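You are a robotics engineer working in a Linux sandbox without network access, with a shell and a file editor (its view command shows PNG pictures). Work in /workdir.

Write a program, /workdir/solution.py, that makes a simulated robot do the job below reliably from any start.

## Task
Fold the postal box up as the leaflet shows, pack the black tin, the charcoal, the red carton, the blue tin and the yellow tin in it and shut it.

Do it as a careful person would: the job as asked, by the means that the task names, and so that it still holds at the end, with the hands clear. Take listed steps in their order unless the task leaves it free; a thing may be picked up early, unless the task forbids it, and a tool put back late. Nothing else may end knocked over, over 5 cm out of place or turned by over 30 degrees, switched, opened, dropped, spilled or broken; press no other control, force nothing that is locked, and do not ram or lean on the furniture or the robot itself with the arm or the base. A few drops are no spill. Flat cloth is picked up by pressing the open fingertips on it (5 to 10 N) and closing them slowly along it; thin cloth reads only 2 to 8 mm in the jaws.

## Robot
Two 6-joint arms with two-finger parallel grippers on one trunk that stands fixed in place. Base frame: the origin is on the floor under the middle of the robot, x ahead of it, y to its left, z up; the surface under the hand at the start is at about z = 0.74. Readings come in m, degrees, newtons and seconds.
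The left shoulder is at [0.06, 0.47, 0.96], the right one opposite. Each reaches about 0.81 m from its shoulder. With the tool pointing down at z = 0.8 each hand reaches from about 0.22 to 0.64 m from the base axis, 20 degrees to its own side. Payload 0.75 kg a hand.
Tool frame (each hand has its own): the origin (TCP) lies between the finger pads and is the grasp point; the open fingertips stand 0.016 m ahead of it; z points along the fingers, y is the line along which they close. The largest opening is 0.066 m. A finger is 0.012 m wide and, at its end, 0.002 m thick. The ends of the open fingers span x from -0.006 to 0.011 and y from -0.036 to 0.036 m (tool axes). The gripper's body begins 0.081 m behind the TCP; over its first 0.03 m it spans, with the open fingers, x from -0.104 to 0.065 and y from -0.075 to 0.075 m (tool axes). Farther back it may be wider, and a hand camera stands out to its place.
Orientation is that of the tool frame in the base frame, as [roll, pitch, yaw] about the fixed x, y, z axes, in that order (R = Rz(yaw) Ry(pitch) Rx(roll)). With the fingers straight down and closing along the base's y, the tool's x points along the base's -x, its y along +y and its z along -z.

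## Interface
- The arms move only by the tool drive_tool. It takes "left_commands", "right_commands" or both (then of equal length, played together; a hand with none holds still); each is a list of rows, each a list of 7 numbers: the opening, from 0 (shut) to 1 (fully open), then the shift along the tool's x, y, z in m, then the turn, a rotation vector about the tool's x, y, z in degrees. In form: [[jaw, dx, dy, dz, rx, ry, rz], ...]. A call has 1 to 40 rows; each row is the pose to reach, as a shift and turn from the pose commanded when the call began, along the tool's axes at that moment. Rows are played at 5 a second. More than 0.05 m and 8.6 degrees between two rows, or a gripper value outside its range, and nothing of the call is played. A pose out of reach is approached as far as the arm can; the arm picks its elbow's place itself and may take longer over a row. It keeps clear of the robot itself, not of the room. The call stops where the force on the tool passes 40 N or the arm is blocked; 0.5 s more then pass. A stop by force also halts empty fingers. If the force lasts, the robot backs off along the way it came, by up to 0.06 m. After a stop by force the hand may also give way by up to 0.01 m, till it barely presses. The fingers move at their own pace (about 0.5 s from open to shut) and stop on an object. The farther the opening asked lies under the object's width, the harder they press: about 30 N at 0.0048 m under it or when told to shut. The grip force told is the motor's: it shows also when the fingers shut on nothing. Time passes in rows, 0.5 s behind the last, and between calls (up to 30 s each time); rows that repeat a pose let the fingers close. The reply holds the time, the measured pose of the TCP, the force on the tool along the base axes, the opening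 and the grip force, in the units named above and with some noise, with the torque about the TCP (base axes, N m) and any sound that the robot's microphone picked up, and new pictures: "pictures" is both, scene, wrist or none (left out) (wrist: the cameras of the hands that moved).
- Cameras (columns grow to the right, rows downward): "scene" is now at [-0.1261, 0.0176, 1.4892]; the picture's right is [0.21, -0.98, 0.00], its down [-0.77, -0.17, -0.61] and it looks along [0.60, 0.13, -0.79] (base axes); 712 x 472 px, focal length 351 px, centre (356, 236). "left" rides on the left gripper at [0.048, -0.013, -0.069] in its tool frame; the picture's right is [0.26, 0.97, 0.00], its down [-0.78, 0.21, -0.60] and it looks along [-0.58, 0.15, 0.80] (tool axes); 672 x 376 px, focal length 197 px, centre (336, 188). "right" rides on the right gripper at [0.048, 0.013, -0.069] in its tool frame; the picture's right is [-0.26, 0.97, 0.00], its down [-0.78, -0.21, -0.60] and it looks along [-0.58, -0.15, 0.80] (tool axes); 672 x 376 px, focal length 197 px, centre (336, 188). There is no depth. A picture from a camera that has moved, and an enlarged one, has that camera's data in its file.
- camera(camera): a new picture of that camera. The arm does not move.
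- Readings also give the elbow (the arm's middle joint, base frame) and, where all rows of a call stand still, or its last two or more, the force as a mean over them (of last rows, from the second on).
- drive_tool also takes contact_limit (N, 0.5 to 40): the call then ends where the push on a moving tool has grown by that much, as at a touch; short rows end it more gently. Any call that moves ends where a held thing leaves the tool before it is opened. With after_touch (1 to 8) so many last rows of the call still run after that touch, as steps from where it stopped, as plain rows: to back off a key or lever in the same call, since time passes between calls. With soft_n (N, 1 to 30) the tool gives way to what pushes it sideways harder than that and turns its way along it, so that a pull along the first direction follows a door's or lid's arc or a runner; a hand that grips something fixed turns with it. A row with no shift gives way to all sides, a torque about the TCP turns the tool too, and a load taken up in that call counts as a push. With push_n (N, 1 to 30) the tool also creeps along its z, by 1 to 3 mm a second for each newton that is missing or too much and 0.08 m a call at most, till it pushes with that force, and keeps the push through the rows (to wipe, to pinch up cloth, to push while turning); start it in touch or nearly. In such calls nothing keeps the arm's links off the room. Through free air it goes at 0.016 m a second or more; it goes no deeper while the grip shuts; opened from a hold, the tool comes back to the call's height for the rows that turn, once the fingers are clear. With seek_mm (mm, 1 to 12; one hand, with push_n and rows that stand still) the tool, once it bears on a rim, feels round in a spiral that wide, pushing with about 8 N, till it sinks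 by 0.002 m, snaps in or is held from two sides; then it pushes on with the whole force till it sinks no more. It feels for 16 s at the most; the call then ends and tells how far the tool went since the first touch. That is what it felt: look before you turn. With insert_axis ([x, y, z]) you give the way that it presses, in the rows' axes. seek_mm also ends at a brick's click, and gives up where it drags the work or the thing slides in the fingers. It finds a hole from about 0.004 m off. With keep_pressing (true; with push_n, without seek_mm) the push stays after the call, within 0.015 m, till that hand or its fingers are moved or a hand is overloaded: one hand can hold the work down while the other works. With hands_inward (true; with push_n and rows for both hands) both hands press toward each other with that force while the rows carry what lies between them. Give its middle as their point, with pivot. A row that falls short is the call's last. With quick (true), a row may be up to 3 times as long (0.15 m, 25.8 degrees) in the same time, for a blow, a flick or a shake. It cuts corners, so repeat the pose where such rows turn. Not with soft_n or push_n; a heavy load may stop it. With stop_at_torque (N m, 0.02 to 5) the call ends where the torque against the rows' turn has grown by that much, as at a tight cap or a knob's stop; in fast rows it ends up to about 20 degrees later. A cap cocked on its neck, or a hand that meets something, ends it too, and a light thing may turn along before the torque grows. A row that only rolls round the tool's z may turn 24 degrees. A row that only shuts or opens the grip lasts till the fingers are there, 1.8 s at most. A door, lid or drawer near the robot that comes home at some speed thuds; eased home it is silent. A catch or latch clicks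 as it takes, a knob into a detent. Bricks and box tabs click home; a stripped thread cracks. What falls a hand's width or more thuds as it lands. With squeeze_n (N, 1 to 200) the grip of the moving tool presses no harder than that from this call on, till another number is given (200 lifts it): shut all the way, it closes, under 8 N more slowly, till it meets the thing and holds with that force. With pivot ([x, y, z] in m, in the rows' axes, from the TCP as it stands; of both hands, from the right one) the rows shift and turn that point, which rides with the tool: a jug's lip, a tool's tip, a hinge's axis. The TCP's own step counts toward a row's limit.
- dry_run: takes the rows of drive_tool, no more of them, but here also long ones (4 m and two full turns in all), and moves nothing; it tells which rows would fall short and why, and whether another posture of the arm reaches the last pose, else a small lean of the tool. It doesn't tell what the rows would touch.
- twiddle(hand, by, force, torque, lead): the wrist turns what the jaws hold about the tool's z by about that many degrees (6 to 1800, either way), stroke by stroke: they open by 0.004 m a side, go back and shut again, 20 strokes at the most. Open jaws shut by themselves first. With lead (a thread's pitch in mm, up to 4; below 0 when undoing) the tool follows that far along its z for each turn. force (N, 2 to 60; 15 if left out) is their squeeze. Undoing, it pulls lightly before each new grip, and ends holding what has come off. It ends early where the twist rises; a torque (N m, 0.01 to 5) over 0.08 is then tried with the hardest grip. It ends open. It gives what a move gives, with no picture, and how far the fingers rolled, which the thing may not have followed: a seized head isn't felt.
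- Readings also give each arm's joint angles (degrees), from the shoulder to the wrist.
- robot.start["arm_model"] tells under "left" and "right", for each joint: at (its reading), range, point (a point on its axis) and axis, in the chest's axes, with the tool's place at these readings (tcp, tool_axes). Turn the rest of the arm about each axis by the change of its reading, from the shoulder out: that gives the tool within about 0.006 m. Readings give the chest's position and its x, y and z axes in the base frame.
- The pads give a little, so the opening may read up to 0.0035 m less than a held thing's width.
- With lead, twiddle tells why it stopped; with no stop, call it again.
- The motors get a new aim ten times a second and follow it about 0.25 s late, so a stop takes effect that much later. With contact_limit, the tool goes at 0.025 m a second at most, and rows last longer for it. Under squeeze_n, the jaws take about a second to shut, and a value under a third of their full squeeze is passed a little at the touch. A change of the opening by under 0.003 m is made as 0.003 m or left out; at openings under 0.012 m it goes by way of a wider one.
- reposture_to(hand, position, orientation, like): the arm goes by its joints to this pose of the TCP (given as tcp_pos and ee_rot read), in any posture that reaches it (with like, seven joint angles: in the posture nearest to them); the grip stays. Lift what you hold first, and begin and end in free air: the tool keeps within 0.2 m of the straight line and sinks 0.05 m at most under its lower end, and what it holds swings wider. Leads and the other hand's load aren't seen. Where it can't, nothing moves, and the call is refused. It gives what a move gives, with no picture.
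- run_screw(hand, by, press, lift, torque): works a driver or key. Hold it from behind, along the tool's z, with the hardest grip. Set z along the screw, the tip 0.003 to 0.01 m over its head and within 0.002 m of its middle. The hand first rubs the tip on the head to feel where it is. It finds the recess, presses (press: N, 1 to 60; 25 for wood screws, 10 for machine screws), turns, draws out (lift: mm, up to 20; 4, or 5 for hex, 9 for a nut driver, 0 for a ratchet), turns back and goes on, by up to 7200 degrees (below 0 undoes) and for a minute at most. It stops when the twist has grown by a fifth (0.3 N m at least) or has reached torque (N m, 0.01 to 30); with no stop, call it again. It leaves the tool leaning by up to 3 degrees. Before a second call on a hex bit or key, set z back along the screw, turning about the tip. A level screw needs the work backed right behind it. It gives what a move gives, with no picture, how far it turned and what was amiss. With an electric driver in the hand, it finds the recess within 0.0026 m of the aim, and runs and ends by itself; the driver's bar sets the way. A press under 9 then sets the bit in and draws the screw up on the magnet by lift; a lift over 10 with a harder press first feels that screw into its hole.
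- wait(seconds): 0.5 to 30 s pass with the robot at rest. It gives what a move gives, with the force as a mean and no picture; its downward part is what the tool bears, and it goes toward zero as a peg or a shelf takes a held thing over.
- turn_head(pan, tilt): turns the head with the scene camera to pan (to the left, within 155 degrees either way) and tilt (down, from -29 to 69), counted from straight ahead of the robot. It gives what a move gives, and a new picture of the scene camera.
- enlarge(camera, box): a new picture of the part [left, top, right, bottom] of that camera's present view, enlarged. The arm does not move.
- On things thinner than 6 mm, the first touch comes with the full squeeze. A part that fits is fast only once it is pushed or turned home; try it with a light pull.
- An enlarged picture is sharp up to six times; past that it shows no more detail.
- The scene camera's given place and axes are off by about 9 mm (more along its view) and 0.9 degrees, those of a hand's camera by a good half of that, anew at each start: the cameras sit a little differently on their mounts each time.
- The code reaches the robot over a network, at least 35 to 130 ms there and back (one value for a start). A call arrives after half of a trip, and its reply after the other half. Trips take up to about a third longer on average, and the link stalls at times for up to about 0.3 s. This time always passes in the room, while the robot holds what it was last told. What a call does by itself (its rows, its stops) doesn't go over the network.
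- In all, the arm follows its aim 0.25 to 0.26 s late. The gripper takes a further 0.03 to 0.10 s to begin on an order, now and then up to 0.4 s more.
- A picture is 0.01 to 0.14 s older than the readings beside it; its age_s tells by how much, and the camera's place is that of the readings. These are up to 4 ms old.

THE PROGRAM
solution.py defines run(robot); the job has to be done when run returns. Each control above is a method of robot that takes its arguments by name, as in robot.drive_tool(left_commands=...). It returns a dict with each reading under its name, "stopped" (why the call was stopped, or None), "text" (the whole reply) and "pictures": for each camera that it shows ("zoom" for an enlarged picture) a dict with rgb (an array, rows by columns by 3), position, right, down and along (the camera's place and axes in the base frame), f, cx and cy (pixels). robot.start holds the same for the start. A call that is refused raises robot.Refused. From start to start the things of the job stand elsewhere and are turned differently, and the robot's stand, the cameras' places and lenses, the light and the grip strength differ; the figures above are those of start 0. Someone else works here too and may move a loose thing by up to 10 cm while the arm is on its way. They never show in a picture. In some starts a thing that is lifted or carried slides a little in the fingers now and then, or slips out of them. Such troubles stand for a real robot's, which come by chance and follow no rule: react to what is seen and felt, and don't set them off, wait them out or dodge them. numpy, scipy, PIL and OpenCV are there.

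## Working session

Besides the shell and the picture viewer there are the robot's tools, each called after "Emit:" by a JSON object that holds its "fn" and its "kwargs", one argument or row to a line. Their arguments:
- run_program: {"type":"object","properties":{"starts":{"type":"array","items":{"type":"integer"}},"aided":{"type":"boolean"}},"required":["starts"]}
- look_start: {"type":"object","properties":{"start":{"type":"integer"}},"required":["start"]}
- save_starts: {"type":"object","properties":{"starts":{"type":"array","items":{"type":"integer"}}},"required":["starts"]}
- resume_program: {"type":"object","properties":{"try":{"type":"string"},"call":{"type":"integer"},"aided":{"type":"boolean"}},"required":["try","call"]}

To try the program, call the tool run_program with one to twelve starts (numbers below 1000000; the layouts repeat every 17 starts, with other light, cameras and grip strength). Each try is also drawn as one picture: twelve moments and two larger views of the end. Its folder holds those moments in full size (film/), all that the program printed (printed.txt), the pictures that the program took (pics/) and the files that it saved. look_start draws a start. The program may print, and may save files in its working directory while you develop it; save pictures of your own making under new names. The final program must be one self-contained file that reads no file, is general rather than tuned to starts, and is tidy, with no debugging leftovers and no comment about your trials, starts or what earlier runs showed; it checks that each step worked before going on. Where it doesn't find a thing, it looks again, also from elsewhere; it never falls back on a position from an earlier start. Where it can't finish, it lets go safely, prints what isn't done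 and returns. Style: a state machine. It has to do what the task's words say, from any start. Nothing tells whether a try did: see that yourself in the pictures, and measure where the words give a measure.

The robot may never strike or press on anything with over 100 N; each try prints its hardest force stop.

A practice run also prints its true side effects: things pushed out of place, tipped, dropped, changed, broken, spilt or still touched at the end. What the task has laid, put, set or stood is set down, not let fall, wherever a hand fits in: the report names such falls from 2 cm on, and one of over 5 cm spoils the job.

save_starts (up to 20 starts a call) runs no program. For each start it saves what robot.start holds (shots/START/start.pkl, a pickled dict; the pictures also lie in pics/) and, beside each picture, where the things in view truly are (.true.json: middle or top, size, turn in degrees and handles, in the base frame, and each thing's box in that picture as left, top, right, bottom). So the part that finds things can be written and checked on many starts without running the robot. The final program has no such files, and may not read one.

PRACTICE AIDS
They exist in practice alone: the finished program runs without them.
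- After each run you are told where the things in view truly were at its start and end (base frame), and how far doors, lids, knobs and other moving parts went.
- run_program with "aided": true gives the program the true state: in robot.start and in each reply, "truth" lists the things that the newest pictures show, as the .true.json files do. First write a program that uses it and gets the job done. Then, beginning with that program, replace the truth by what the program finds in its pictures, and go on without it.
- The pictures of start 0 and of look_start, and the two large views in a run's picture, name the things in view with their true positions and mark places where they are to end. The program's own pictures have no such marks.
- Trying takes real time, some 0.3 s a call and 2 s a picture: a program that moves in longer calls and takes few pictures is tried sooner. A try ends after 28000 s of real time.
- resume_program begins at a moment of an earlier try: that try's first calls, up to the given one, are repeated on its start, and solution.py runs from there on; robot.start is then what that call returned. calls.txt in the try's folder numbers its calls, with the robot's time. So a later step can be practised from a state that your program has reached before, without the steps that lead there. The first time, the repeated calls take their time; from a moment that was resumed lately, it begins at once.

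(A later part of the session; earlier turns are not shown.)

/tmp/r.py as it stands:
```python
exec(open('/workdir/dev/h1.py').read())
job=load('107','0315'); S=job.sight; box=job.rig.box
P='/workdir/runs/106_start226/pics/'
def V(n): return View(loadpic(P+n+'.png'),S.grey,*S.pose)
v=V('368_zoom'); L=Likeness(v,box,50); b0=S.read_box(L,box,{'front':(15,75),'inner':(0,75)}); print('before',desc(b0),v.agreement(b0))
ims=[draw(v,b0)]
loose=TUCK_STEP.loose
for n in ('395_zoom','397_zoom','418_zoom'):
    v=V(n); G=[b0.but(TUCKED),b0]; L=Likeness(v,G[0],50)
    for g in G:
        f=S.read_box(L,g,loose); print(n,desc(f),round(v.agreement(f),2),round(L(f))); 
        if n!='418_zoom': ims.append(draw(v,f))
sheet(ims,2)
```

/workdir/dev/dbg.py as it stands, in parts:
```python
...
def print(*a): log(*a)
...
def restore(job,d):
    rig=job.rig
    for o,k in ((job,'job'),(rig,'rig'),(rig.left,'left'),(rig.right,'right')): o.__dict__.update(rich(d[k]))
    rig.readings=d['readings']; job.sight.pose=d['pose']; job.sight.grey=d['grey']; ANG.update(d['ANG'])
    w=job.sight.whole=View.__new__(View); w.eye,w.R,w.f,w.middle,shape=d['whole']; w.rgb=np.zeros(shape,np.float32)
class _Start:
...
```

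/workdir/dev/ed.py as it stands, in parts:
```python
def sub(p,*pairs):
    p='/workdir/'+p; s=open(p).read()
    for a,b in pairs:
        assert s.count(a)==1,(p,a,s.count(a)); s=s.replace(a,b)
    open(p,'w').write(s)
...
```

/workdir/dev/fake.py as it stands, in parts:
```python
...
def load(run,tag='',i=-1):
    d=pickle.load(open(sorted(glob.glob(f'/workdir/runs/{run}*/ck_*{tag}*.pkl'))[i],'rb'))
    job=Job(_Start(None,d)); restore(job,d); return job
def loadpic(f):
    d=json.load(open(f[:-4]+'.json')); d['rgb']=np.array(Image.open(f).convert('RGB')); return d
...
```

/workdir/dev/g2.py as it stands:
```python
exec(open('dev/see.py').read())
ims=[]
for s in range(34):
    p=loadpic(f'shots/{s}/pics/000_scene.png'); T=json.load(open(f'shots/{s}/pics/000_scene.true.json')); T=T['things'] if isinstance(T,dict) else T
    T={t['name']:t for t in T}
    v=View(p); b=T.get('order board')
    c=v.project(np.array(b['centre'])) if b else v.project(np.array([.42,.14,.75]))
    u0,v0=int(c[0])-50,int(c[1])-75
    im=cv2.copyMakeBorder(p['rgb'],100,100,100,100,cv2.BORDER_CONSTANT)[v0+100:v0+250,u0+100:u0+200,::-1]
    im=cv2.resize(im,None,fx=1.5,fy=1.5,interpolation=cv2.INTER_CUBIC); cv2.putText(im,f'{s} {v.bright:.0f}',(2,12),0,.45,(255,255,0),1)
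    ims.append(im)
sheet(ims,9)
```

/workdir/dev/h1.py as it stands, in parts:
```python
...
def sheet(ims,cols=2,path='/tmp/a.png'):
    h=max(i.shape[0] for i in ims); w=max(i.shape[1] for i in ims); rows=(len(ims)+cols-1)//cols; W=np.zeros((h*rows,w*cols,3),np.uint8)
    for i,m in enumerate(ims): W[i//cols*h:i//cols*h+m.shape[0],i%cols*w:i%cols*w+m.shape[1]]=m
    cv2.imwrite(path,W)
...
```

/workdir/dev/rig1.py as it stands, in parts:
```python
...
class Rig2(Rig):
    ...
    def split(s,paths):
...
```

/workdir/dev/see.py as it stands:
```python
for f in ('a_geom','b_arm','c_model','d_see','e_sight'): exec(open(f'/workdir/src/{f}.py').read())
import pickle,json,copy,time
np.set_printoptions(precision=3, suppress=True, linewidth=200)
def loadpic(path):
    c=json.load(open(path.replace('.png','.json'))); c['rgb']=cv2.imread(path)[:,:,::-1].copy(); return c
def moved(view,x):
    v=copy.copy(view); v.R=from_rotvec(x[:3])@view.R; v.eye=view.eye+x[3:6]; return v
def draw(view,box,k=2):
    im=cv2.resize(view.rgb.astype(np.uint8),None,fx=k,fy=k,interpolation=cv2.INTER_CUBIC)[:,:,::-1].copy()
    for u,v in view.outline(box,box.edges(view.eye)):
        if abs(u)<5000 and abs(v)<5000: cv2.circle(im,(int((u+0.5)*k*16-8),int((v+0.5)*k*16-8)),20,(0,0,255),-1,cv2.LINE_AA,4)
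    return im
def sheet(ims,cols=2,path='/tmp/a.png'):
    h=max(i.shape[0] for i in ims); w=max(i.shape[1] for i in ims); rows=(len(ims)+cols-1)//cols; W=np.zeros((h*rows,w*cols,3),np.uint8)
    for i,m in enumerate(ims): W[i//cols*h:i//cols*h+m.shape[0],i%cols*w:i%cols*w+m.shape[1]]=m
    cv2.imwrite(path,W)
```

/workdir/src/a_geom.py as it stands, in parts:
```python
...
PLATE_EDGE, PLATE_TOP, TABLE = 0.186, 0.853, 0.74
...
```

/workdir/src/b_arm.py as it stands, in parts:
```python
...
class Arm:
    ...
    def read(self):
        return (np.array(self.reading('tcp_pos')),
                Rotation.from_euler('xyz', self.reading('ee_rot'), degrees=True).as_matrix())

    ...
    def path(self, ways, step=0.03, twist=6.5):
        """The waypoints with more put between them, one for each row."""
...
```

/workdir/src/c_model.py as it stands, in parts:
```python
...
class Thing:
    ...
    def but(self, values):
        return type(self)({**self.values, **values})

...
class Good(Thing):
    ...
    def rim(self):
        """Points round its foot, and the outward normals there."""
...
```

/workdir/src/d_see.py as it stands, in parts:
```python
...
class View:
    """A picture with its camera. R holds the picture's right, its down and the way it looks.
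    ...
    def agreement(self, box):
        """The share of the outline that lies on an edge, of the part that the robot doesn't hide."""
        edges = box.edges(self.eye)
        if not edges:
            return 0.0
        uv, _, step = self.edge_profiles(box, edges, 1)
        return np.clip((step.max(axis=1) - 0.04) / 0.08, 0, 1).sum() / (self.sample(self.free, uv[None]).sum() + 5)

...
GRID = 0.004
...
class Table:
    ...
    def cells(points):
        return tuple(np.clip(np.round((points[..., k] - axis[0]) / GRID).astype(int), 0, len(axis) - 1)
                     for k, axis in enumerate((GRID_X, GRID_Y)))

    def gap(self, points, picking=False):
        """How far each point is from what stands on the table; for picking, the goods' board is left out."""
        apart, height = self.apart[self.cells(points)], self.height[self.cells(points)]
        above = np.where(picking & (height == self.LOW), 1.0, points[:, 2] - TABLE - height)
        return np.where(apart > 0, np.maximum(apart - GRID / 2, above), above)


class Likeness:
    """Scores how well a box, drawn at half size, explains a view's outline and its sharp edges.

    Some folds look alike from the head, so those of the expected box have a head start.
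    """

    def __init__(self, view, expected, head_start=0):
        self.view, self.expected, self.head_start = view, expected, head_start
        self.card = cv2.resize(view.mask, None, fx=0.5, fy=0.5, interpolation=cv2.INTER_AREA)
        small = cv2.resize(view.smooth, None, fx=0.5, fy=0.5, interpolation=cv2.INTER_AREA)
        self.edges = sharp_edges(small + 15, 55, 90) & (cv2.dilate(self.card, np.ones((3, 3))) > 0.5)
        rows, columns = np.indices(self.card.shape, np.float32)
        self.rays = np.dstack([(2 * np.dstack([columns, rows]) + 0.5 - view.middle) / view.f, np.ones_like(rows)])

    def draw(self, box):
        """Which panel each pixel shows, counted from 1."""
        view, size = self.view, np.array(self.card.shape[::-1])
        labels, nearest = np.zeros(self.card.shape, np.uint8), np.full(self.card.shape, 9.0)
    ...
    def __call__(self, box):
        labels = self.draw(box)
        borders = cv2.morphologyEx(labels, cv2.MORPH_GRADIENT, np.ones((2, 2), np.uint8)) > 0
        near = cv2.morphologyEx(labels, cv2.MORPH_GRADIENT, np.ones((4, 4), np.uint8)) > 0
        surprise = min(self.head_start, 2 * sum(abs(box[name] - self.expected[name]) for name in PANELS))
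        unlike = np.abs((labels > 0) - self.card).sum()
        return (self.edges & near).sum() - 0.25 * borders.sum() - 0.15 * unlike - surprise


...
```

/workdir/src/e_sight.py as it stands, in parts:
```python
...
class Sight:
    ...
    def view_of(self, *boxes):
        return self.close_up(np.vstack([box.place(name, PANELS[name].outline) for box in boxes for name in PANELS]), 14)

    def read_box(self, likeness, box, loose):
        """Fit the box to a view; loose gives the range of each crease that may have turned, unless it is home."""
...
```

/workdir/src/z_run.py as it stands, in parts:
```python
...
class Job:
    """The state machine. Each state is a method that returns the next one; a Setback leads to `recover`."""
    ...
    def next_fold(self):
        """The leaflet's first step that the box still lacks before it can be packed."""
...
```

View /tmp/a.png

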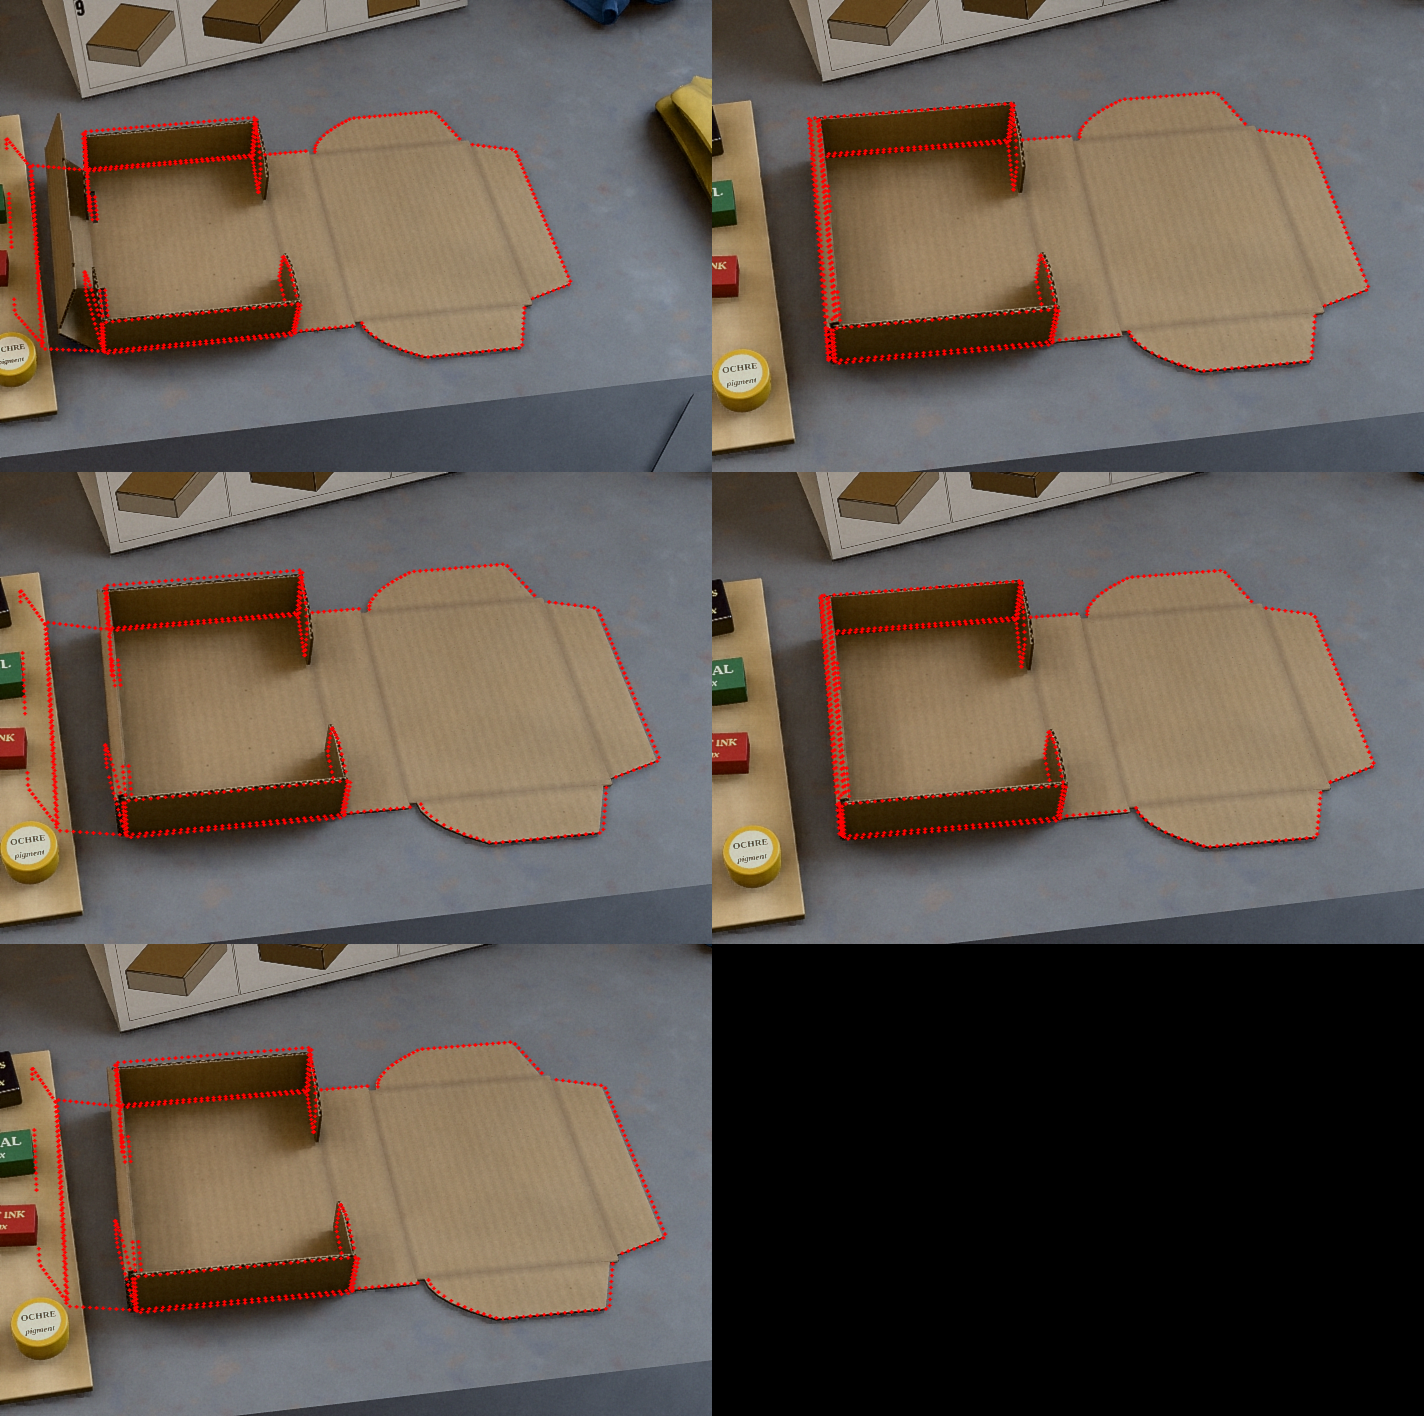

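```bash
cd /workdir && grep -n "table" src/b_arm.py | head; grep -n "Likeness(" src/*.py; for d in runs/09* runs/10*; do n=$(ls $d/ck_* 2>/dev/null | wc -l); [ $n -gt 20 ] && echo -n "$(basename $d):$n "; done; cat dev/ed.py
```

```text
8:# and whether it is meant to go in among the things on the table.
125:        """How near the waypoints come to the arm's limits, a straight wrist, the robot, the table and the other arm.
305:        self.box, self.table, self.goods = None, None, {}
320:        """How far each point is from the box, the things on the table and what stands behind them."""
322:        if self.table is not None:
323:            gap = np.minimum(gap, self.table.gap(points))
327:        """What a good at this place stands on: another good, the box's floor, the board or the table."""
333:        return TABLE if self.table is not None and self.table.apart[Table.cells(good.centre)] > 0 else BOARD
341:        """The least room between these points and the things on the table, the box left out."""
344:        return min([self.table.gap(points, picking).min()] + [good.distance(low).min() - 0.005 for good in goods])
src/e_sight.py:54:        likeness = Likeness(self.view_of(*guesses, guesses[0].but(least)), guesses[0], head_start)
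src/e_sight.py:223:        if len(shots) < 6 or np.linalg.norm(self.read_box(Likeness(view, box), box, {}).centre - box.centre) > 0.002:
093_start103:35 093_start104:32 093_start105:32 093_start106:31 093_start108:33 093_start109:31 093_start112:32 093_start114:32 094_start115:37 094_start116:34 094_start118:22 094_start119:48 094_start120:37 098_start117:32 098_start121:36 098_start122:33 098_start123:35 098_start124:44 098_start125:34 098_start127:36 102_start140:30 102_start142:32 102_start143:32 102_start146:31 102_start148:31 102_start149:30 102_start150:31 102_start151:37 102_start152:33 102_start162:32 103_start110:33 103_start120:32 103_start122:33 103_start151:31 107_start226:31 def sub(p,*pairs):
    p='/workdir/'+p; s=open(p).read()
    for a,b in pairs:
        assert s.count(a)==1,(p,a,s.count(a)); s=s.replace(a,b)
    open(p,'w').write(s)
def cut(p,a,b,new):
    p='/workdir/'+p; s=open(p).read(); i=s.index(a); j=len(s) if b is None else s.index(b,i); open(p,'w').write(s[:i]+new+s[j:])
```

```bash
cd /workdir && cat > /tmp/e.py <<'E'
exec(open('/workdir/dev/ed.py').read())
sub('src/d_see.py',
('''    def gap(self, points, picking=False):
        """How far each point is from what stands on the table;''','''    def on_board(self, points):
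        """Which of these points lie on the goods' board or at its rim."""
        return (self.apart[self.cells(points)] < 2 * GRID) & (self.height[self.cells(points)] == self.LOW)

    def gap(self, points, picking=False):
        """How far each point is from what stands on the table;'''),
('''    Some folds look alike from the head, so those of the expected box have a head start.
    """

    def __init__(self, view, expected, head_start=0):''','''    Some folds look alike from the head, so those of the expected box have a head start.
    The goods' board has the colour of card, so it doesn't count.
    """

    def __init__(self, view, table, expected, head_start=0):'''),
('''/ view.f, np.ones_like(rows)])
''','''/ view.f, np.ones_like(rows)])
        rays = self.rays @ view.R.T
        spots = view.eye + rays * (TABLE - view.eye[2]) / rays[..., 2:]
        self.counts = np.full(self.card.shape, True) if table is None else ~table.on_board(spots)
'''),
('''        unlike = np.abs((labels > 0) - self.card).sum()
        return (self.edges & near).sum() - 0.25 * borders.sum() - 0.15 * unlike - surprise''',
'''        unlike = np.abs((labels > 0) - self.card)
        return ((self.edges & near) - 0.25 * borders - 0.15 * unlike).sum(where=self.counts) - surprise'''))
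sub('src/e_sight.py',
('''        likeness = Likeness(self.view_of(*guesses, guesses[0].but(least)), guesses[0], head_start)
''','''        likeness = Likeness(self.view_of(*guesses, guesses[0].but(least)), self.rig.table, guesses[0], head_start)
'''),
('''        if len(shots) < 6 or np.linalg.norm(self.read_box(Likeness(view, box), box, {}).centre - box.centre) > 0.002:
''','''        now = self.read_box(Likeness(view, self.rig.table, box), box, {})
        if len(shots) < 6 or np.linalg.norm(now.centre - box.centre) > 0.002:
'''))
E
python3 /tmp/e.py
sed -i 's/Likeness(v,box,50)/Likeness(v,job.rig.table,box,50)/; s/Likeness(v,G\[0\],50)/Likeness(v,job.rig.table,G[0],50)/' /tmp/r.py
cat >> /tmp/r.py <<'E'
m=cv2.resize(L.counts.astype(np.uint8),v.rgb.shape[1::-1],interpolation=cv2.INTER_NEAREST); im=draw(v,b0); im[m==0]=(im[m==0]*0.5+(127,0,0)).astype(np.uint8)
sheet([ims[0],im],2)
E
python3 /tmp/r.py | grep -v "^ "
```

```text
before [ 0.392 -0.108] 179.7 front=51 top=55 sideN=91 earNf=81 earNb=91 sideF=82 earFf=89 earFb=94 0.5805424
395_zoom [ 0.401 -0.101] 179.1 front=90 top=90 inner=90 sideN=90 earNf=90 earNb=91 sideF=90 earFf=90 earFb=94 0.66 -930
395_zoom [ 0.399 -0.1  ] 179.3 front=15 top=55 sideN=92 earNf=81 earNb=90 sideF=83 earFf=89 earFb=94 0.4 -813
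397_zoom [ 0.401 -0.101] 179.0 front=90 top=90 inner=90 sideN=90 earNf=90 earNb=90 sideF=90 earFf=90 earFb=94 0.59 -1013
397_zoom [ 0.399 -0.101] 179.3 front=15 top=55 sideN=92 earNf=81 earNb=90 sideF=83 earFf=89 earFb=94 0.38 -894
418_zoom [ 0.403 -0.102] 179.0 front=90 top=90 inner=90 sideN=90 earNf=90 earNb=91 sideF=90 earFf=90 earFb=94 0.66 -1141
418_zoom [ 0.401 -0.101] 179.4 front=16 top=55 sideN=91 earNf=81 earNb=90 sideF=82 earFf=89 earFb=94 0.39 -984
```

View /tmp/a.png

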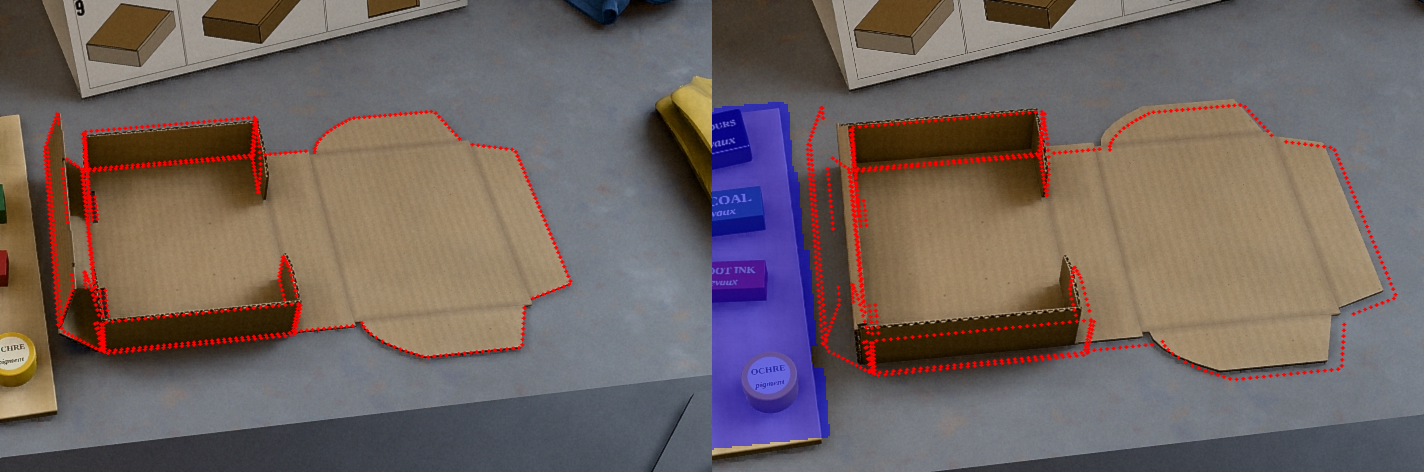

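```bash
cd /workdir && cat >> /tmp/r.py <<'E'
v=V('395_zoom'); L=Likeness(v,job.rig.table,G[0],50); ims=[]
up=lambda a: cv2.resize(a.astype(np.uint8),None,fx=2,fy=2,interpolation=cv2.INTER_NEAREST)
ims.append(up(np.dstack([L.card*160]*3)+np.dstack([0*L.edges,0*L.edges,90*L.edges])))
for g in G:
    f=S.read_box(L,g,loose); lab=L.draw(f); b=cv2.morphologyEx(lab, cv2.MORPH_GRADIENT, np.ones((2, 2), np.uint8)) > 0; near=cv2.morphologyEx(lab, cv2.MORPH_GRADIENT, np.ones((4, 4), np.uint8)) > 0
    print('parts',(L.edges&near&L.counts).sum(),(b&L.counts).sum()*.25,(np.abs((lab>0)-L.card)*L.counts).sum()*.15)
    ims.append(up(np.dstack([b*255,L.card*120,(lab>0)*120])))
sheet(ims,2); print('grey',S.grey); print('rgb',v.smooth[240,60:125:5].round().tolist())
E
python3 /tmp/r.py | grep -v "^ " | tail -4
```

```text
parts 1006 653.5 1281.9
parts 901 549.0 1114.5751
grey [158.319 149.621 144.64 ]
rgb [[57.0, 48.0, 39.0], [62.0, 53.0, 46.0], [66.0, 58.0, 50.0], [66.0, 56.0, 50.0], [66.0, 58.0, 49.0], [67.0, 59.0, 49.0], [65.0, 56.0, 50.0], [65.0, 57.0, 49.0], [62.0, 55.0, 48.0], [64.0, 52.0, 41.0], [132.0, 104.0, 71.0], [137.0, 109.0, 76.0], [133.0, 112.0, 88.0]]
```

View /tmp/a.png

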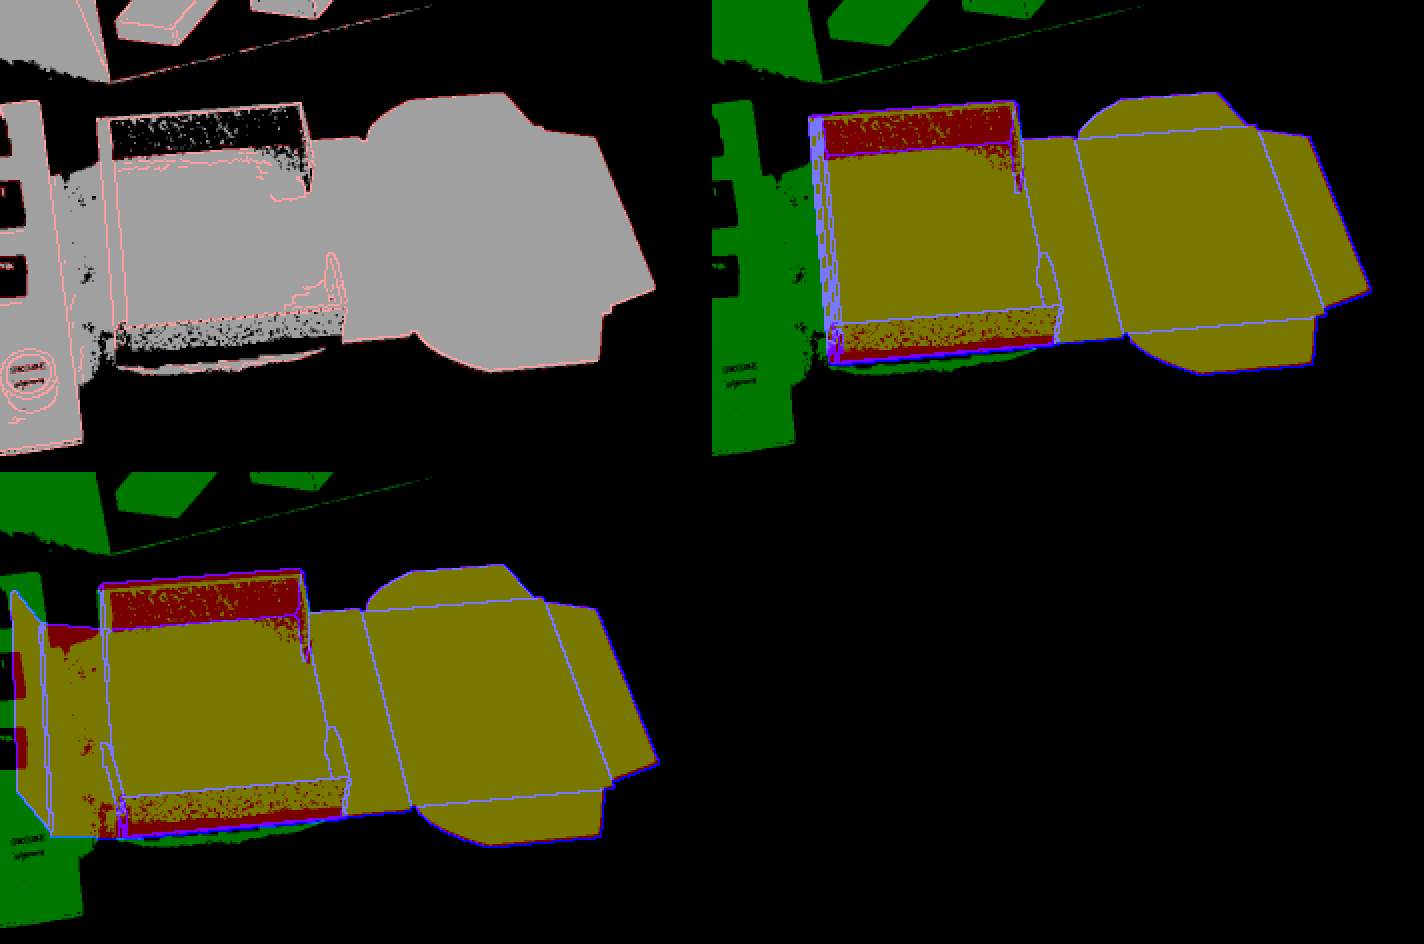

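```bash
cd /workdir && cat > dev/pairs.py <<'E'
exec(open('/workdir/dev/h1.py').read())
import re,os
def looks(run):
    """for each checkpoint of a dev run: its file, and the last enlarged picture before it"""
    calls=[l.split() for l in open(run+'/calls.txt')]; enl=[int(c[0]) for c in calls if c[-1]=='enlarge']
    zooms=sorted(glob.glob(run+'/pics/*_zoom.png'),key=lambda f:int(os.path.basename(f).split('_')[0]))
    if len(zooms)!=len(enl): return
    for f in sorted(glob.glob(run+'/ck_*.pkl')):
        n=int(f.split('ck_')[1][:4]); k=max(i for i,c in enumerate(enl) if c<=n)
        if enl[k]==n: yield f,zooms[k]
def job_of(f):
    d=pickle.load(open(f,'rb')); job=Job(_Start(None,d)); restore(job,d); return job
def view_of(job,z): return View(loadpic(z),job.sight.grey,*job.sight.pose)
RUNS=[d for d in sorted(glob.glob('/workdir/runs/09*')+glob.glob('/workdir/runs/10*')) if len(glob.glob(d+'/ck_*'))>20]
E
cat > /tmp/s.py <<'E'
exec(open('/workdir/dev/pairs.py').read())
out={}
for run in RUNS:
    L=list(looks(run)); A,B=[],[]
    for f,z in L[8:22:2]:
        job=job_of(f); v=view_of(job,z); K=Likeness(v,job.rig.table,job.rig.box); lab=(K.draw(job.rig.box)>0).astype(np.uint8)
        small=cv2.resize(v.smooth,None,fx=.5,fy=.5,interpolation=cv2.INTER_AREA)+6
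        rays=K.rays@v.R.T; spots=v.eye+rays*(TABLE-v.eye[2])/rays[...,2:]; t=job.rig.table
        free=(t.apart[t.cells(spots)]>0.012)&(spots[...,0]>t.edge+0.02)
        A.append(small[cv2.erode(lab,np.ones((7,7)))>0]); B.append(small[(cv2.dilate(lab,np.ones((9,9)))==0)&(cv2.dilate(lab,np.ones((61,61)))>0)&free])
    if A: out[run]=np.vstack(A),np.vstack(B)
    print(os.path.basename(run),len(L),end='; ')
pickle.dump(out,open('/tmp/col.pkl','wb'))
ims=[]
for run,(A,B) in out.items():
    im=np.zeros((200,260,3),np.uint8)
    for c,P in ((1,A),(2,B)):
        H,_,_=np.histogram2d(np.clip(P[:,0]/P[:,2],0.8,2.79),np.clip(P[:,0],0,259),bins=(200,260),range=((0.8,2.8),(0,260)))
        im[...,c]=np.clip(70*np.log1p(H),0,255)[::-1]
    for q in (1.2,1.5): im[int(199-(q-.8)*100),::4,0]=255
    im[::4,[64,128],0]=255; cv2.putText(im,run[-3:],(220,15),0,.45,(255,255,255)); im[0]=im[:,0]=90; ims.append(im)
sheet(ims,6)
E
python3 /tmp/s.py | grep -v "^ "
```

```text
093_start103 35; 093_start104 32; 093_start105 32; 093_start106 31; 093_start108 33; 093_start109 31; 093_start112 32; 093_start114 32; 094_start115 37; 094_start116 34; 094_start118 22; 094_start119 48; 094_start120 37; 098_start117 32; 098_start121 36; 098_start122 33; 098_start123 35; 098_start124 44; 098_start125 34; 098_start127 36; 102_start140 30; 102_start142 32; 102_start143 32; 102_start146 31; 102_start148 31; 102_start149 30; 102_start150 31; 102_start151 36; 102_start152 33; 102_start162 32; 103_start110 33; 103_start120 32; 103_start122 33; 103_start151 31; 107_start226 31; 
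```

View /tmp/a.png

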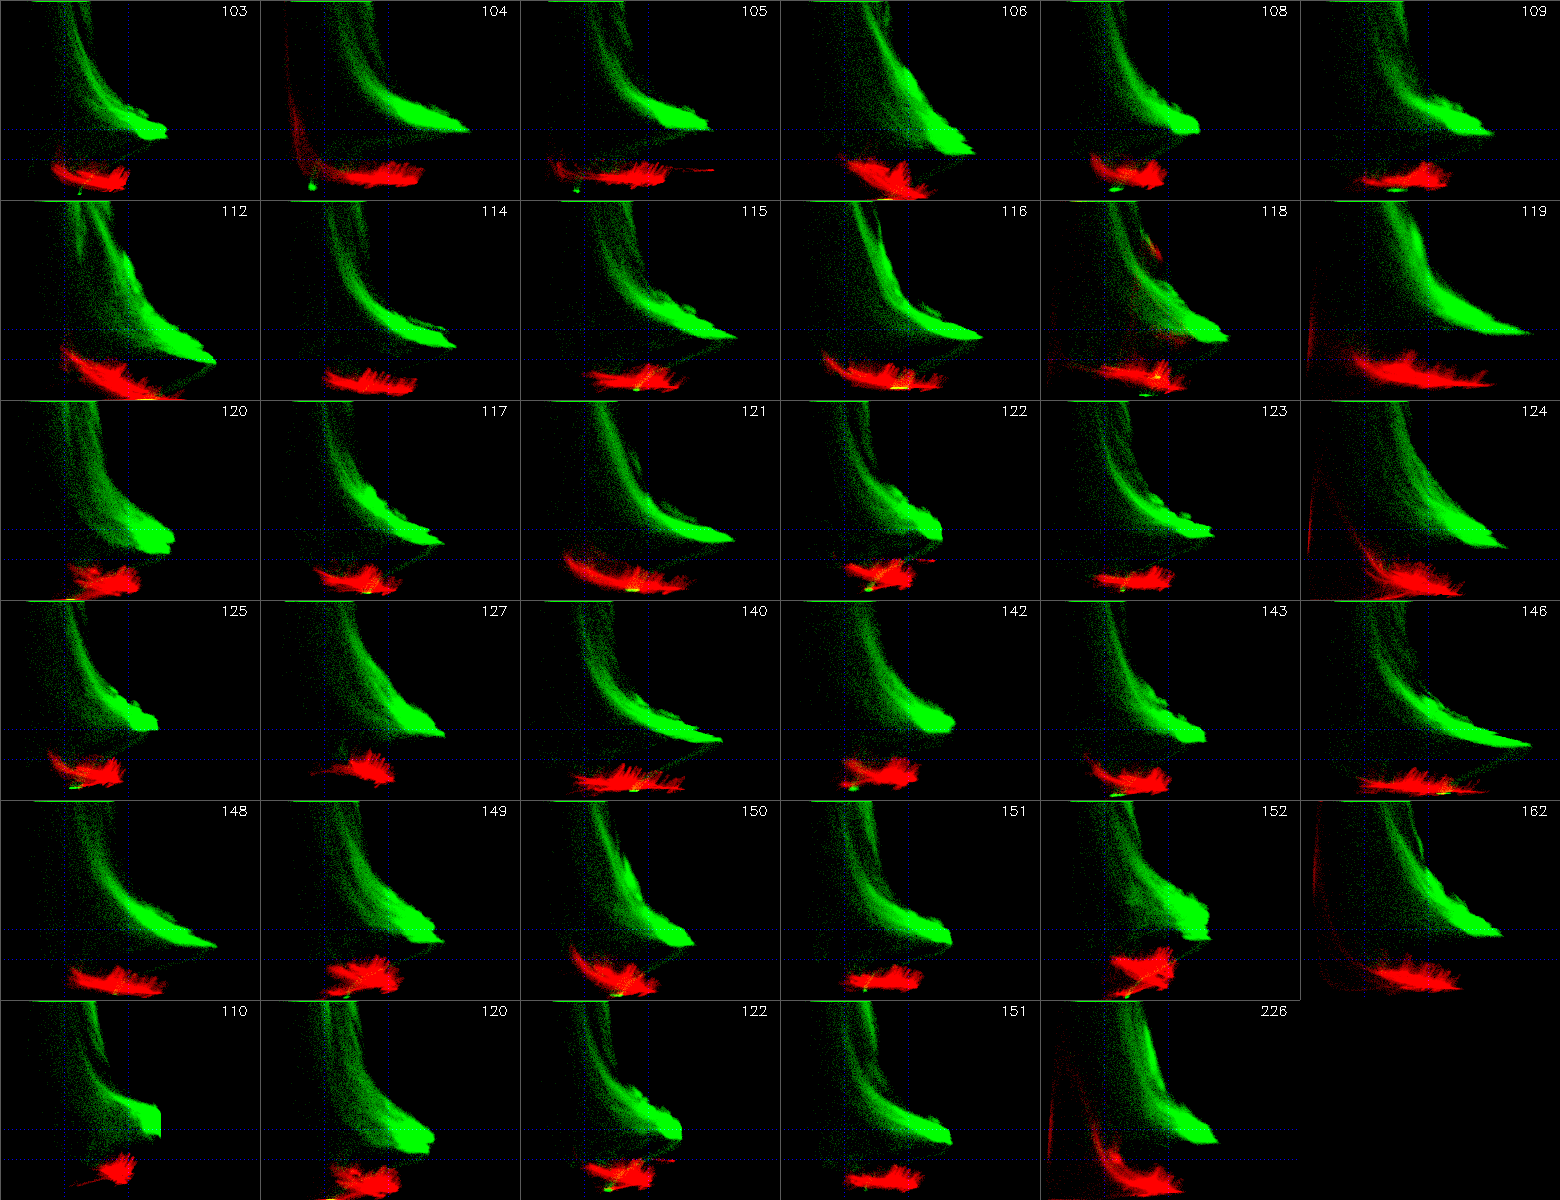

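```bash
cd /workdir && cat > /tmp/g.py <<'E'
exec(open('/workdir/dev/pairs.py').read())
cv2.setNumThreads(1)
def variant(k,v,job,exp):
    K=Likeness(v,None if k==0 else job.rig.table,exp,0)
    r,g,b=cv2.split(v.smooth+6)
    if k>=1:
        m=v.mask*(r-b>27)
        if k==2: m=np.maximum(m,(r-b>27)&(r<1.45*g+20)&(g>1.08*b)&(r<110)).astype(np.float32)
        K.card=cv2.resize(m.astype(np.float32),None,fx=.5,fy=.5,interpolation=cv2.INTER_AREA)
    return K
res=[]
for run in RUNS[::-1][int(sys.argv[1])::2]:
    L=list(looks(run)); log=open(run+'/log.txt').read()
    for (fa,za),(fb,zb) in zip(L,L[1:]):
        a,b=job_of(fa),job_of(fb); n=int(fa.split('ck_')[1][:4])
        if b.setbacks or f'[{n}] == move_box' in log or f'[{n}] == fold' not in log or a.folded: continue
        step=a.next_fold()
        if step is None or not step.loose: continue
        box=a.rig.box; G=[*map(box.but,step.outcomes),box]; names=list(step.outcomes[0])
        for tag,z,true in (('done',zb,b.rig.box),('not',za,box)):
            v=view_of(b,z); row=[]
            for k in range(3):
                K=variant(k,v,b,G[0]); F=[b.sight.read_box(K,g,step.loose) for g in G]
                row.append([(round(float(K(f))),round(max(abs(f[m]-true[m]) for m in names)),round(float(v.agreement(f)),2)) for f in F])
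            res.append((os.path.basename(run),n,step.name,tag,row))
    pickle.dump(res,open(f'/tmp/g{sys.argv[1]}.pkl','wb'))
E
export OMP_NUM_THREADS=1 OPENBLAS_NUM_THREADS=1
(python3 /tmp/g.py 0 > /tmp/g0.txt 2>&1 &) ; (python3 /tmp/g.py 1 > /tmp/g1.txt 2>&1 &) ; sleep 560; tail -3 /tmp/g0.txt /tmp/g1.txt; python3 -c "
import pickle
for i in (0,1): r=pickle.load(open(f'/tmp/g{i}.pkl','rb')); print(len(r),len({x[0] for x in r}))"
```

```text
180 5
178 5tail: option used in invalid context -- 3
```

```bash
cd /workdir && cat > /tmp/an.py <<'E'
import pickle,collections,numpy as np
R=sum((pickle.load(open(f'/tmp/g{i}.pkl','rb')) for i in (0,1)),[])
T=collections.defaultdict(list)
for run,n,name,tag,row in R:
    ms=[]
    for F in row:
        right=[s for s,e,a in F if e<=15]; wrong=[s for s,e,a in F if e>15]
        ms.append(-999 if not right else 999 if not wrong else max(right)-max(wrong))
    T[name,tag].append((ms,run,n,row))
print(len({x[0] for x in R}),'runs')
for (name,tag),v in sorted(T.items()):
    M=np.array([m for m,*_ in v]); lim=-50 if tag=='done' else 50
    print(f'{name[:34]:34} {tag:4} n={len(v):2}',' | '.join(f'bad {(M[:,k]<=lim).sum():2} min {M[:,k].min():4} q20 {np.percentile(M[:,k],20):4.0f}' for k in range(M.shape[1])))
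E
sleep 570; python3 /tmp/an.py
```

```text
22 runs
bend the far side                  done n=22 bad  0 min  999 q20  999 | bad  0 min  999 q20  999 | bad  0 min  999 q20  999
bend the far side                  not  n=22 bad  0 min  999 q20  999 | bad  0 min  999 q20  999 | bad  0 min  999 q20  999
bend the near side                 done n=22 bad  0 min  999 q20  999 | bad  0 min  999 q20  999 | bad  0 min  999 q20  999
bend the near side                 not  n=22 bad  0 min  999 q20  999 | bad  0 min  999 q20  999 | bad  0 min  999 q20  999
fold in the far back ear           done n=22 bad  0 min  999 q20  999 | bad  0 min  999 q20  999 | bad  0 min  999 q20  999
fold in the far back ear           not  n=22 bad  0 min  999 q20  999 | bad  0 min  999 q20  999 | bad  0 min  999 q20  999
fold in the far front ear          done n=22 bad  0 min  999 q20  999 | bad  0 min  999 q20  999 | bad  0 min  999 q20  999
fold in the far front ear          not  n=22 bad  0 min  999 q20  999 | bad  0 min  999 q20  999 | bad  0 min  999 q20  999
fold in the far wing               done n=22 bad  0 min  999 q20  999 | bad  0 min  999 q20  999 | bad  0 min  999 q20  999
fold in the far wing               not  n=22 bad  0 min  999 q20  999 | bad  0 min  999 q20  999 | bad  0 min  999 q20  999
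fold in the near back ear          done n=22 bad  0 min  999 q20  999 | bad  0 min  999 q20  999 | bad  0 min  999 q20  999
fold in the near back ear          not  n=22 bad  0 min  999 q20  999 | bad  0 min  999 q20  999 | bad  0 min  999 q20  999
fold in the near front ear         done n=22 bad  0 min  999 q20  999 | bad  0 min  999 q20  999 | bad  0 min  999 q20  999
fold in the near front ear         not  n=22 bad 11 min -999 q20 -999 | bad 11 min -999 q20 -999 | bad  3 min -999 q20  999
fold in the near wing              done n=22 bad  0 min  999 q20  999 | bad  0 min  999 q20  999 | bad  0 min  999 q20  999
fold in the near wing              not  n=22 bad  0 min  999 q20  999 | bad  0 min  999 q20  999 | bad  0 min  999 q20  999
fold the back wall up              done n=22 bad  0 min  999 q20  999 | bad  0 min  999 q20  999 | bad  0 min  999 q20  999
fold the back wall up              not  n=22 bad  0 min  999 q20  999 | bad  0 min  999 q20  999 | bad  0 min  999 q20  999
fold the far side up               done n=22 bad  0 min   71 q20  325 | bad  0 min   72 q20  276 | bad  0 min   73 q20  276
fold the far side up               not  n=22 bad  3 min -999 q20  999 | bad  6 min -999 q20  -38 | bad  6 min -999 q20  -38
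fold the flap in                   done n=22 bad  0 min  999 q20  999 | bad  0 min  999 q20  999 | bad  0 min  999 q20  999
fold the flap in                   not  n=22 bad  0 min  999 q20  999 | bad  0 min  999 q20  999 | bad  0 min  999 q20  999
fold the front wall up             done n=22 bad  0 min  -23 q20  999 | bad  0 min  999 q20  999 | bad  0 min  999 q20  999
fold the front wall up             not  n=22 bad  0 min  999 q20  999 | bad  0 min  999 q20  999 | bad  0 min  999 q20  999
fold the inner wall down           done n=21 bad  1 min -300 q20  199 | bad  0 min  217 q20  251 | bad  0 min  185 q20  249
fold the inner wall down           not  n=21 bad  3 min -999 q20  243 | bad  0 min  204 q20  246 | bad  0 min  240 q20  335
fold the near side up              done n=22 bad  0 min   57 q20  999 | bad  0 min   50 q20  999 | bad  0 min   68 q20  999
fold the near side up              not  n=22 bad  2 min  -34 q20  999 | bad  2 min  -34 q20  999 | bad  0 min   65 q20  999
lift the back ear of the far side  done n=22 bad  0 min  999 q20  999 | bad  0 min  999 q20  999 | bad  0 min  999 q20  999
lift the back ear of the far side  not  n=22 bad  3 min    0 q20  999 | bad  3 min    0 q20  999 | bad  3 min    0 q20  999
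lift the back ear of the near side done n=21 bad  0 min  999 q20  999 | bad  0 min  999 q20  999 | bad  0 min  999 q20  999
lift the back ear of the near side not  n=21 bad 17 min    0 q20    0 | bad 17 min    0 q20    0 | bad 17 min    0 q20    0
raise the far side                 done n=22 bad  3 min -999 q20  999 | bad  6 min -999 q20 -999 | bad  6 min -999 q20 -999
raise the far side                 not  n=22 bad  0 min  999 q20  999 | bad  0 min  999 q20  999 | bad  0 min  999 q20  999
raise the near side                done n=22 bad  0 min  999 q20  999 | bad  0 min  999 q20  999 | bad  0 min  999 q20  999
raise the near side                not  n=22 bad  0 min  999 q20  999 | bad  0 min  999 q20  999 | bad  0 min  999 q20  999
```

```bash
cd /workdir && sleep 570; cat >> /tmp/an.py <<'E'
for key in (('raise the far side','done'),('fold the far side up','not'),('fold in the near front ear','not')):
    for ms,run,n,row in T[key]:
        if ms[2]<50 or (ms[0]<50 and 'side' in key[0]): print(key[0][:12],run,n,row[0],row[2])
E
python3 /tmp/an.py | grep -v "bad  0 min  999 q20  999 | bad  0 min  999 q20  999 | bad  0 min  999"; pgrep -f g.py
```

```text
35 runs
fold in the near front ear         not  n=35 bad 19 min -999 q20 -999 | bad 21 min -999 q20 -999 | bad  6 min -999 q20  999
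fold the far side up               done n=35 bad  0 min   42 q20  143 | bad  0 min   59 q20   95 | bad  0 min   61 q20   95
fold the far side up               not  n=35 bad  7 min -999 q20  795 | bad 10 min -999 q20  -33 | bad 10 min -999 q20  -33
fold the front wall up             done n=35 bad  0 min  -23 q20  999 | bad  0 min  999 q20  999 | bad  0 min  999 q20  999
fold the inner wall down           done n=33 bad  1 min -300 q20  265 | bad  0 min  217 q20  282 | bad  0 min  185 q20  282
fold the inner wall down           not  n=33 bad  3 min -999 q20  242 | bad  0 min  189 q20  245 | bad  0 min  240 q20  335
fold the near side up              done n=35 bad  0 min   57 q20  999 | bad  0 min   50 q20  999 | bad  0 min   68 q20  999
fold the near side up              not  n=35 bad  4 min  -34 q20  999 | bad  4 min  -34 q20  999 | bad  1 min   29 q20  999
lift the back ear of the far side  not  n=35 bad  4 min    0 q20  999 | bad  4 min    0 q20  999 | bad  4 min    0 q20  999
lift the back ear of the near side not  n=34 bad 28 min    0 q20    0 | bad 28 min    0 q20    0 | bad 28 min    0 q20    0
raise the far side                 done n=35 bad  5 min -999 q20  795 | bad  9 min -999 q20 -999 | bad  9 min -999 q20 -999
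raise the fa 107_start226 117 [(-383, 1, 0.95), (-383, 1, 0.95)] [(18, 31, 0.94), (16, 29, 0.94)]
raise the fa 102_start150 187 [(-968, 27, 0.77), (-1004, 1, 0.8)] [(-1053, 27, 0.77), (-1043, 28, 0.78)]
raise the fa 102_start148 185 [(-467, 27, 0.85), (-478, 25, 0.85)] [(-848, 27, 0.85), (-855, 27, 0.85)]
raise the fa 102_start140 179 [(-944, 26, 0.81), (-944, 25, 0.81)] [(-1025, 26, 0.81), (-1025, 26, 0.81)]
raise the fa 094_start115 179 [(-621, 27, 0.76), (-629, 25, 0.76)] [(-935, 27, 0.76), (-938, 26, 0.76)]
raise the fa 093_start112 189 [(-647, 30, 0.83), (-667, 0, 0.79)] [(-392, 31, 0.83), (-393, 30, 0.83)]
raise the fa 102_start162 117 [(-855, 1, 0.72), (-883, 1, 0.72)] [(-651, 28, 0.76), (-649, 28, 0.76)]
raise the fa 102_start146 185 [(-562, 28, 0.76), (-484, 26, 0.76)] [(-435, 28, 0.76), (-360, 26, 0.76)]
raise the fa 094_start116 185 [(-990, 23, 0.77), (-998, 23, 0.77)] [(-1188, 27, 0.78), (-1182, 25, 0.78)]
raise the fa 093_start106 177 [(-1017, 1, 0.72), (-1016, 0, 0.72)] [(-995, 31, 0.8), (-1006, 0, 0.72)]
fold the far 102_start150 200 [(-1000, 15, 0.8), (-996, 3, 0.8)] [(-1071, 39, 0.76), (-1037, 30, 0.77)]
fold the far 102_start148 196 [(-515, 35, 0.84), (-489, 34, 0.85)] [(-897, 35, 0.84), (-873, 34, 0.85)]
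fold the far 102_start140 192 [(-978, 15, 0.73), (-951, 2, 0.73)] [(-1053, 15, 0.73), (-1021, 33, 0.81)]
fold the far 098_start121 200 [(-770, 15, 0.76), (-735, 43, 0.8)] [(-914, 15, 0.76), (-875, 43, 0.8)]
fold the far 094_start115 192 [(-640, 15, 0.68), (-618, 34, 0.76)] [(-954, 15, 0.68), (-941, 33, 0.76)]
fold the far 093_start112 200 [(-673, 15, 0.78), (-640, 35, 0.83)] [(-422, 15, 0.78), (-380, 36, 0.83)]
fold the far 102_start162 130 [(-926, 15, 0.73), (-895, 2, 0.72)] [(-665, 15, 0.73), (-620, 41, 0.76)]
fold the far 102_start146 198 [(-500, 15, 0.68), (-444, 36, 0.76)] [(-373, 15, 0.68), (-297, 34, 0.74)]
fold the far 094_start116 198 [(-1019, 15, 0.8), (-995, 32, 0.78)] [(-1207, 15, 0.8), (-1182, 32, 0.78)]
fold the far 093_start106 188 [(-1040, 15, 0.7), (-990, 41, 0.8)] [(-1036, 15, 0.7), (-981, 41, 0.8)]
fold in the  102_start150 236 [(-882, 105, 0.72), (-881, 105, 0.71)] [(-1055, 105, 0.72), (-1054, 105, 0.71)]
fold in the  098_start125 243 [(-871, 104, 0.66), (-871, 104, 0.66)] [(-914, 104, 0.66), (-914, 104, 0.66)]
fold in the  094_start120 246 [(-652, 108, 0.81), (-652, 108, 0.81)] [(-589, 108, 0.81), (-588, 107, 0.81)]
fold in the  094_start118 233 [(-389, 109, 0.81), (-388, 109, 0.81)] [(-905, 109, 0.81), (-905, 0, 0.83)]
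fold in the  093_start103 236 [(-739, 108, 0.73), (-737, 105, 0.73)] [(-612, 108, 0.73), (-610, 105, 0.73)]
fold in the  098_start117 234 [(-611, 112, 0.8), (-610, 112, 0.8)] [(-853, 112, 0.8), (-846, 5, 0.82)]
```

```bash
cd /workdir && python3 - <<'E'
s=open('/tmp/g.py').read()
s=s[:s.index('res=[]')]+'''
for run in RUNS[::-1][int(sys.argv[1])::2]:
    L=list(looks(run)); log=open(run+'/log.txt').read()
    for (fa,za),(fb,zb) in zip(L,L[1:]):
        n=int(fa.split('ck_')[1][:4])
        if f'[{n}] == move_box' in log or f'[{n}] == fold raise the far' not in log: continue
        b=job_of(fb); box=b.rig.box; v=view_of(b,zb); out=[]
        for k in (0,2):
            K=variant(k,v,b,box); sc=lambda R: max(K(box.but({('side',-1):a,('ear',-1,1):e})) for a in R for e in range(-4,61,4))
            out.append(round(sc(range(46,66,2))-sc([*range(10,40,2),*range(72,82,2)])))
        print(run[-12:],round(box['side',-1]),out,flush=True)
'''
open('/tmp/g2.py','w').write(s)
E
export OMP_NUM_THREADS=1 OPENBLAS_NUM_THREADS=1
python3 /tmp/g2.py 0 > /tmp/g0.txt 2>&1 & python3 /tmp/g2.py 1 > /tmp/g1.txt 2>&1; wait; cat /tmp/g0.txt /tmp/g1.txt | paste - - -
```

```text
107_start226 53 [2, -4]	103_start122 54 [12, 7]	103_start110 54 [9, 9]
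102_start152 54 [15, 9]	102_start150 53 [-1, -7]	102_start148 53 [-12, -15]
102_start143 55 [28, 24]	102_start140 53 [-2, -10]	098_start125 53 [10, 4]
098_start123 56 [13, 9]	098_start121 53 [21, 18]	094_start120 54 [62, 58]
094_start118 56 [13, 11]	094_start115 54 [-2, -7]	093_start112 55 [-4, -8]
093_start108 54 [22, 20]	093_start105 55 [23, 18]	093_start103 55 [25, 20]
103_start151 54 [5, 1]	103_start120 54 [56, 54]	102_start162 53 [0, -2]
102_start151 54 [10, 7]	102_start149 54 [12, 7]	102_start146 55 [-3, -5]
102_start142 54 [13, 9]	098_start127 54 [17, 9]	098_start124 53 [12, 10]
098_start122 55 [24, 23]	098_start117 57 [12, 12]	094_start119 53 [52, 57]
094_start116 50 [-2, -8]	093_start114 53 [11, 6]	093_start109 53 [32, 30]
093_start106 54 [3, -2]	093_start104 55 [60, 60]	
```

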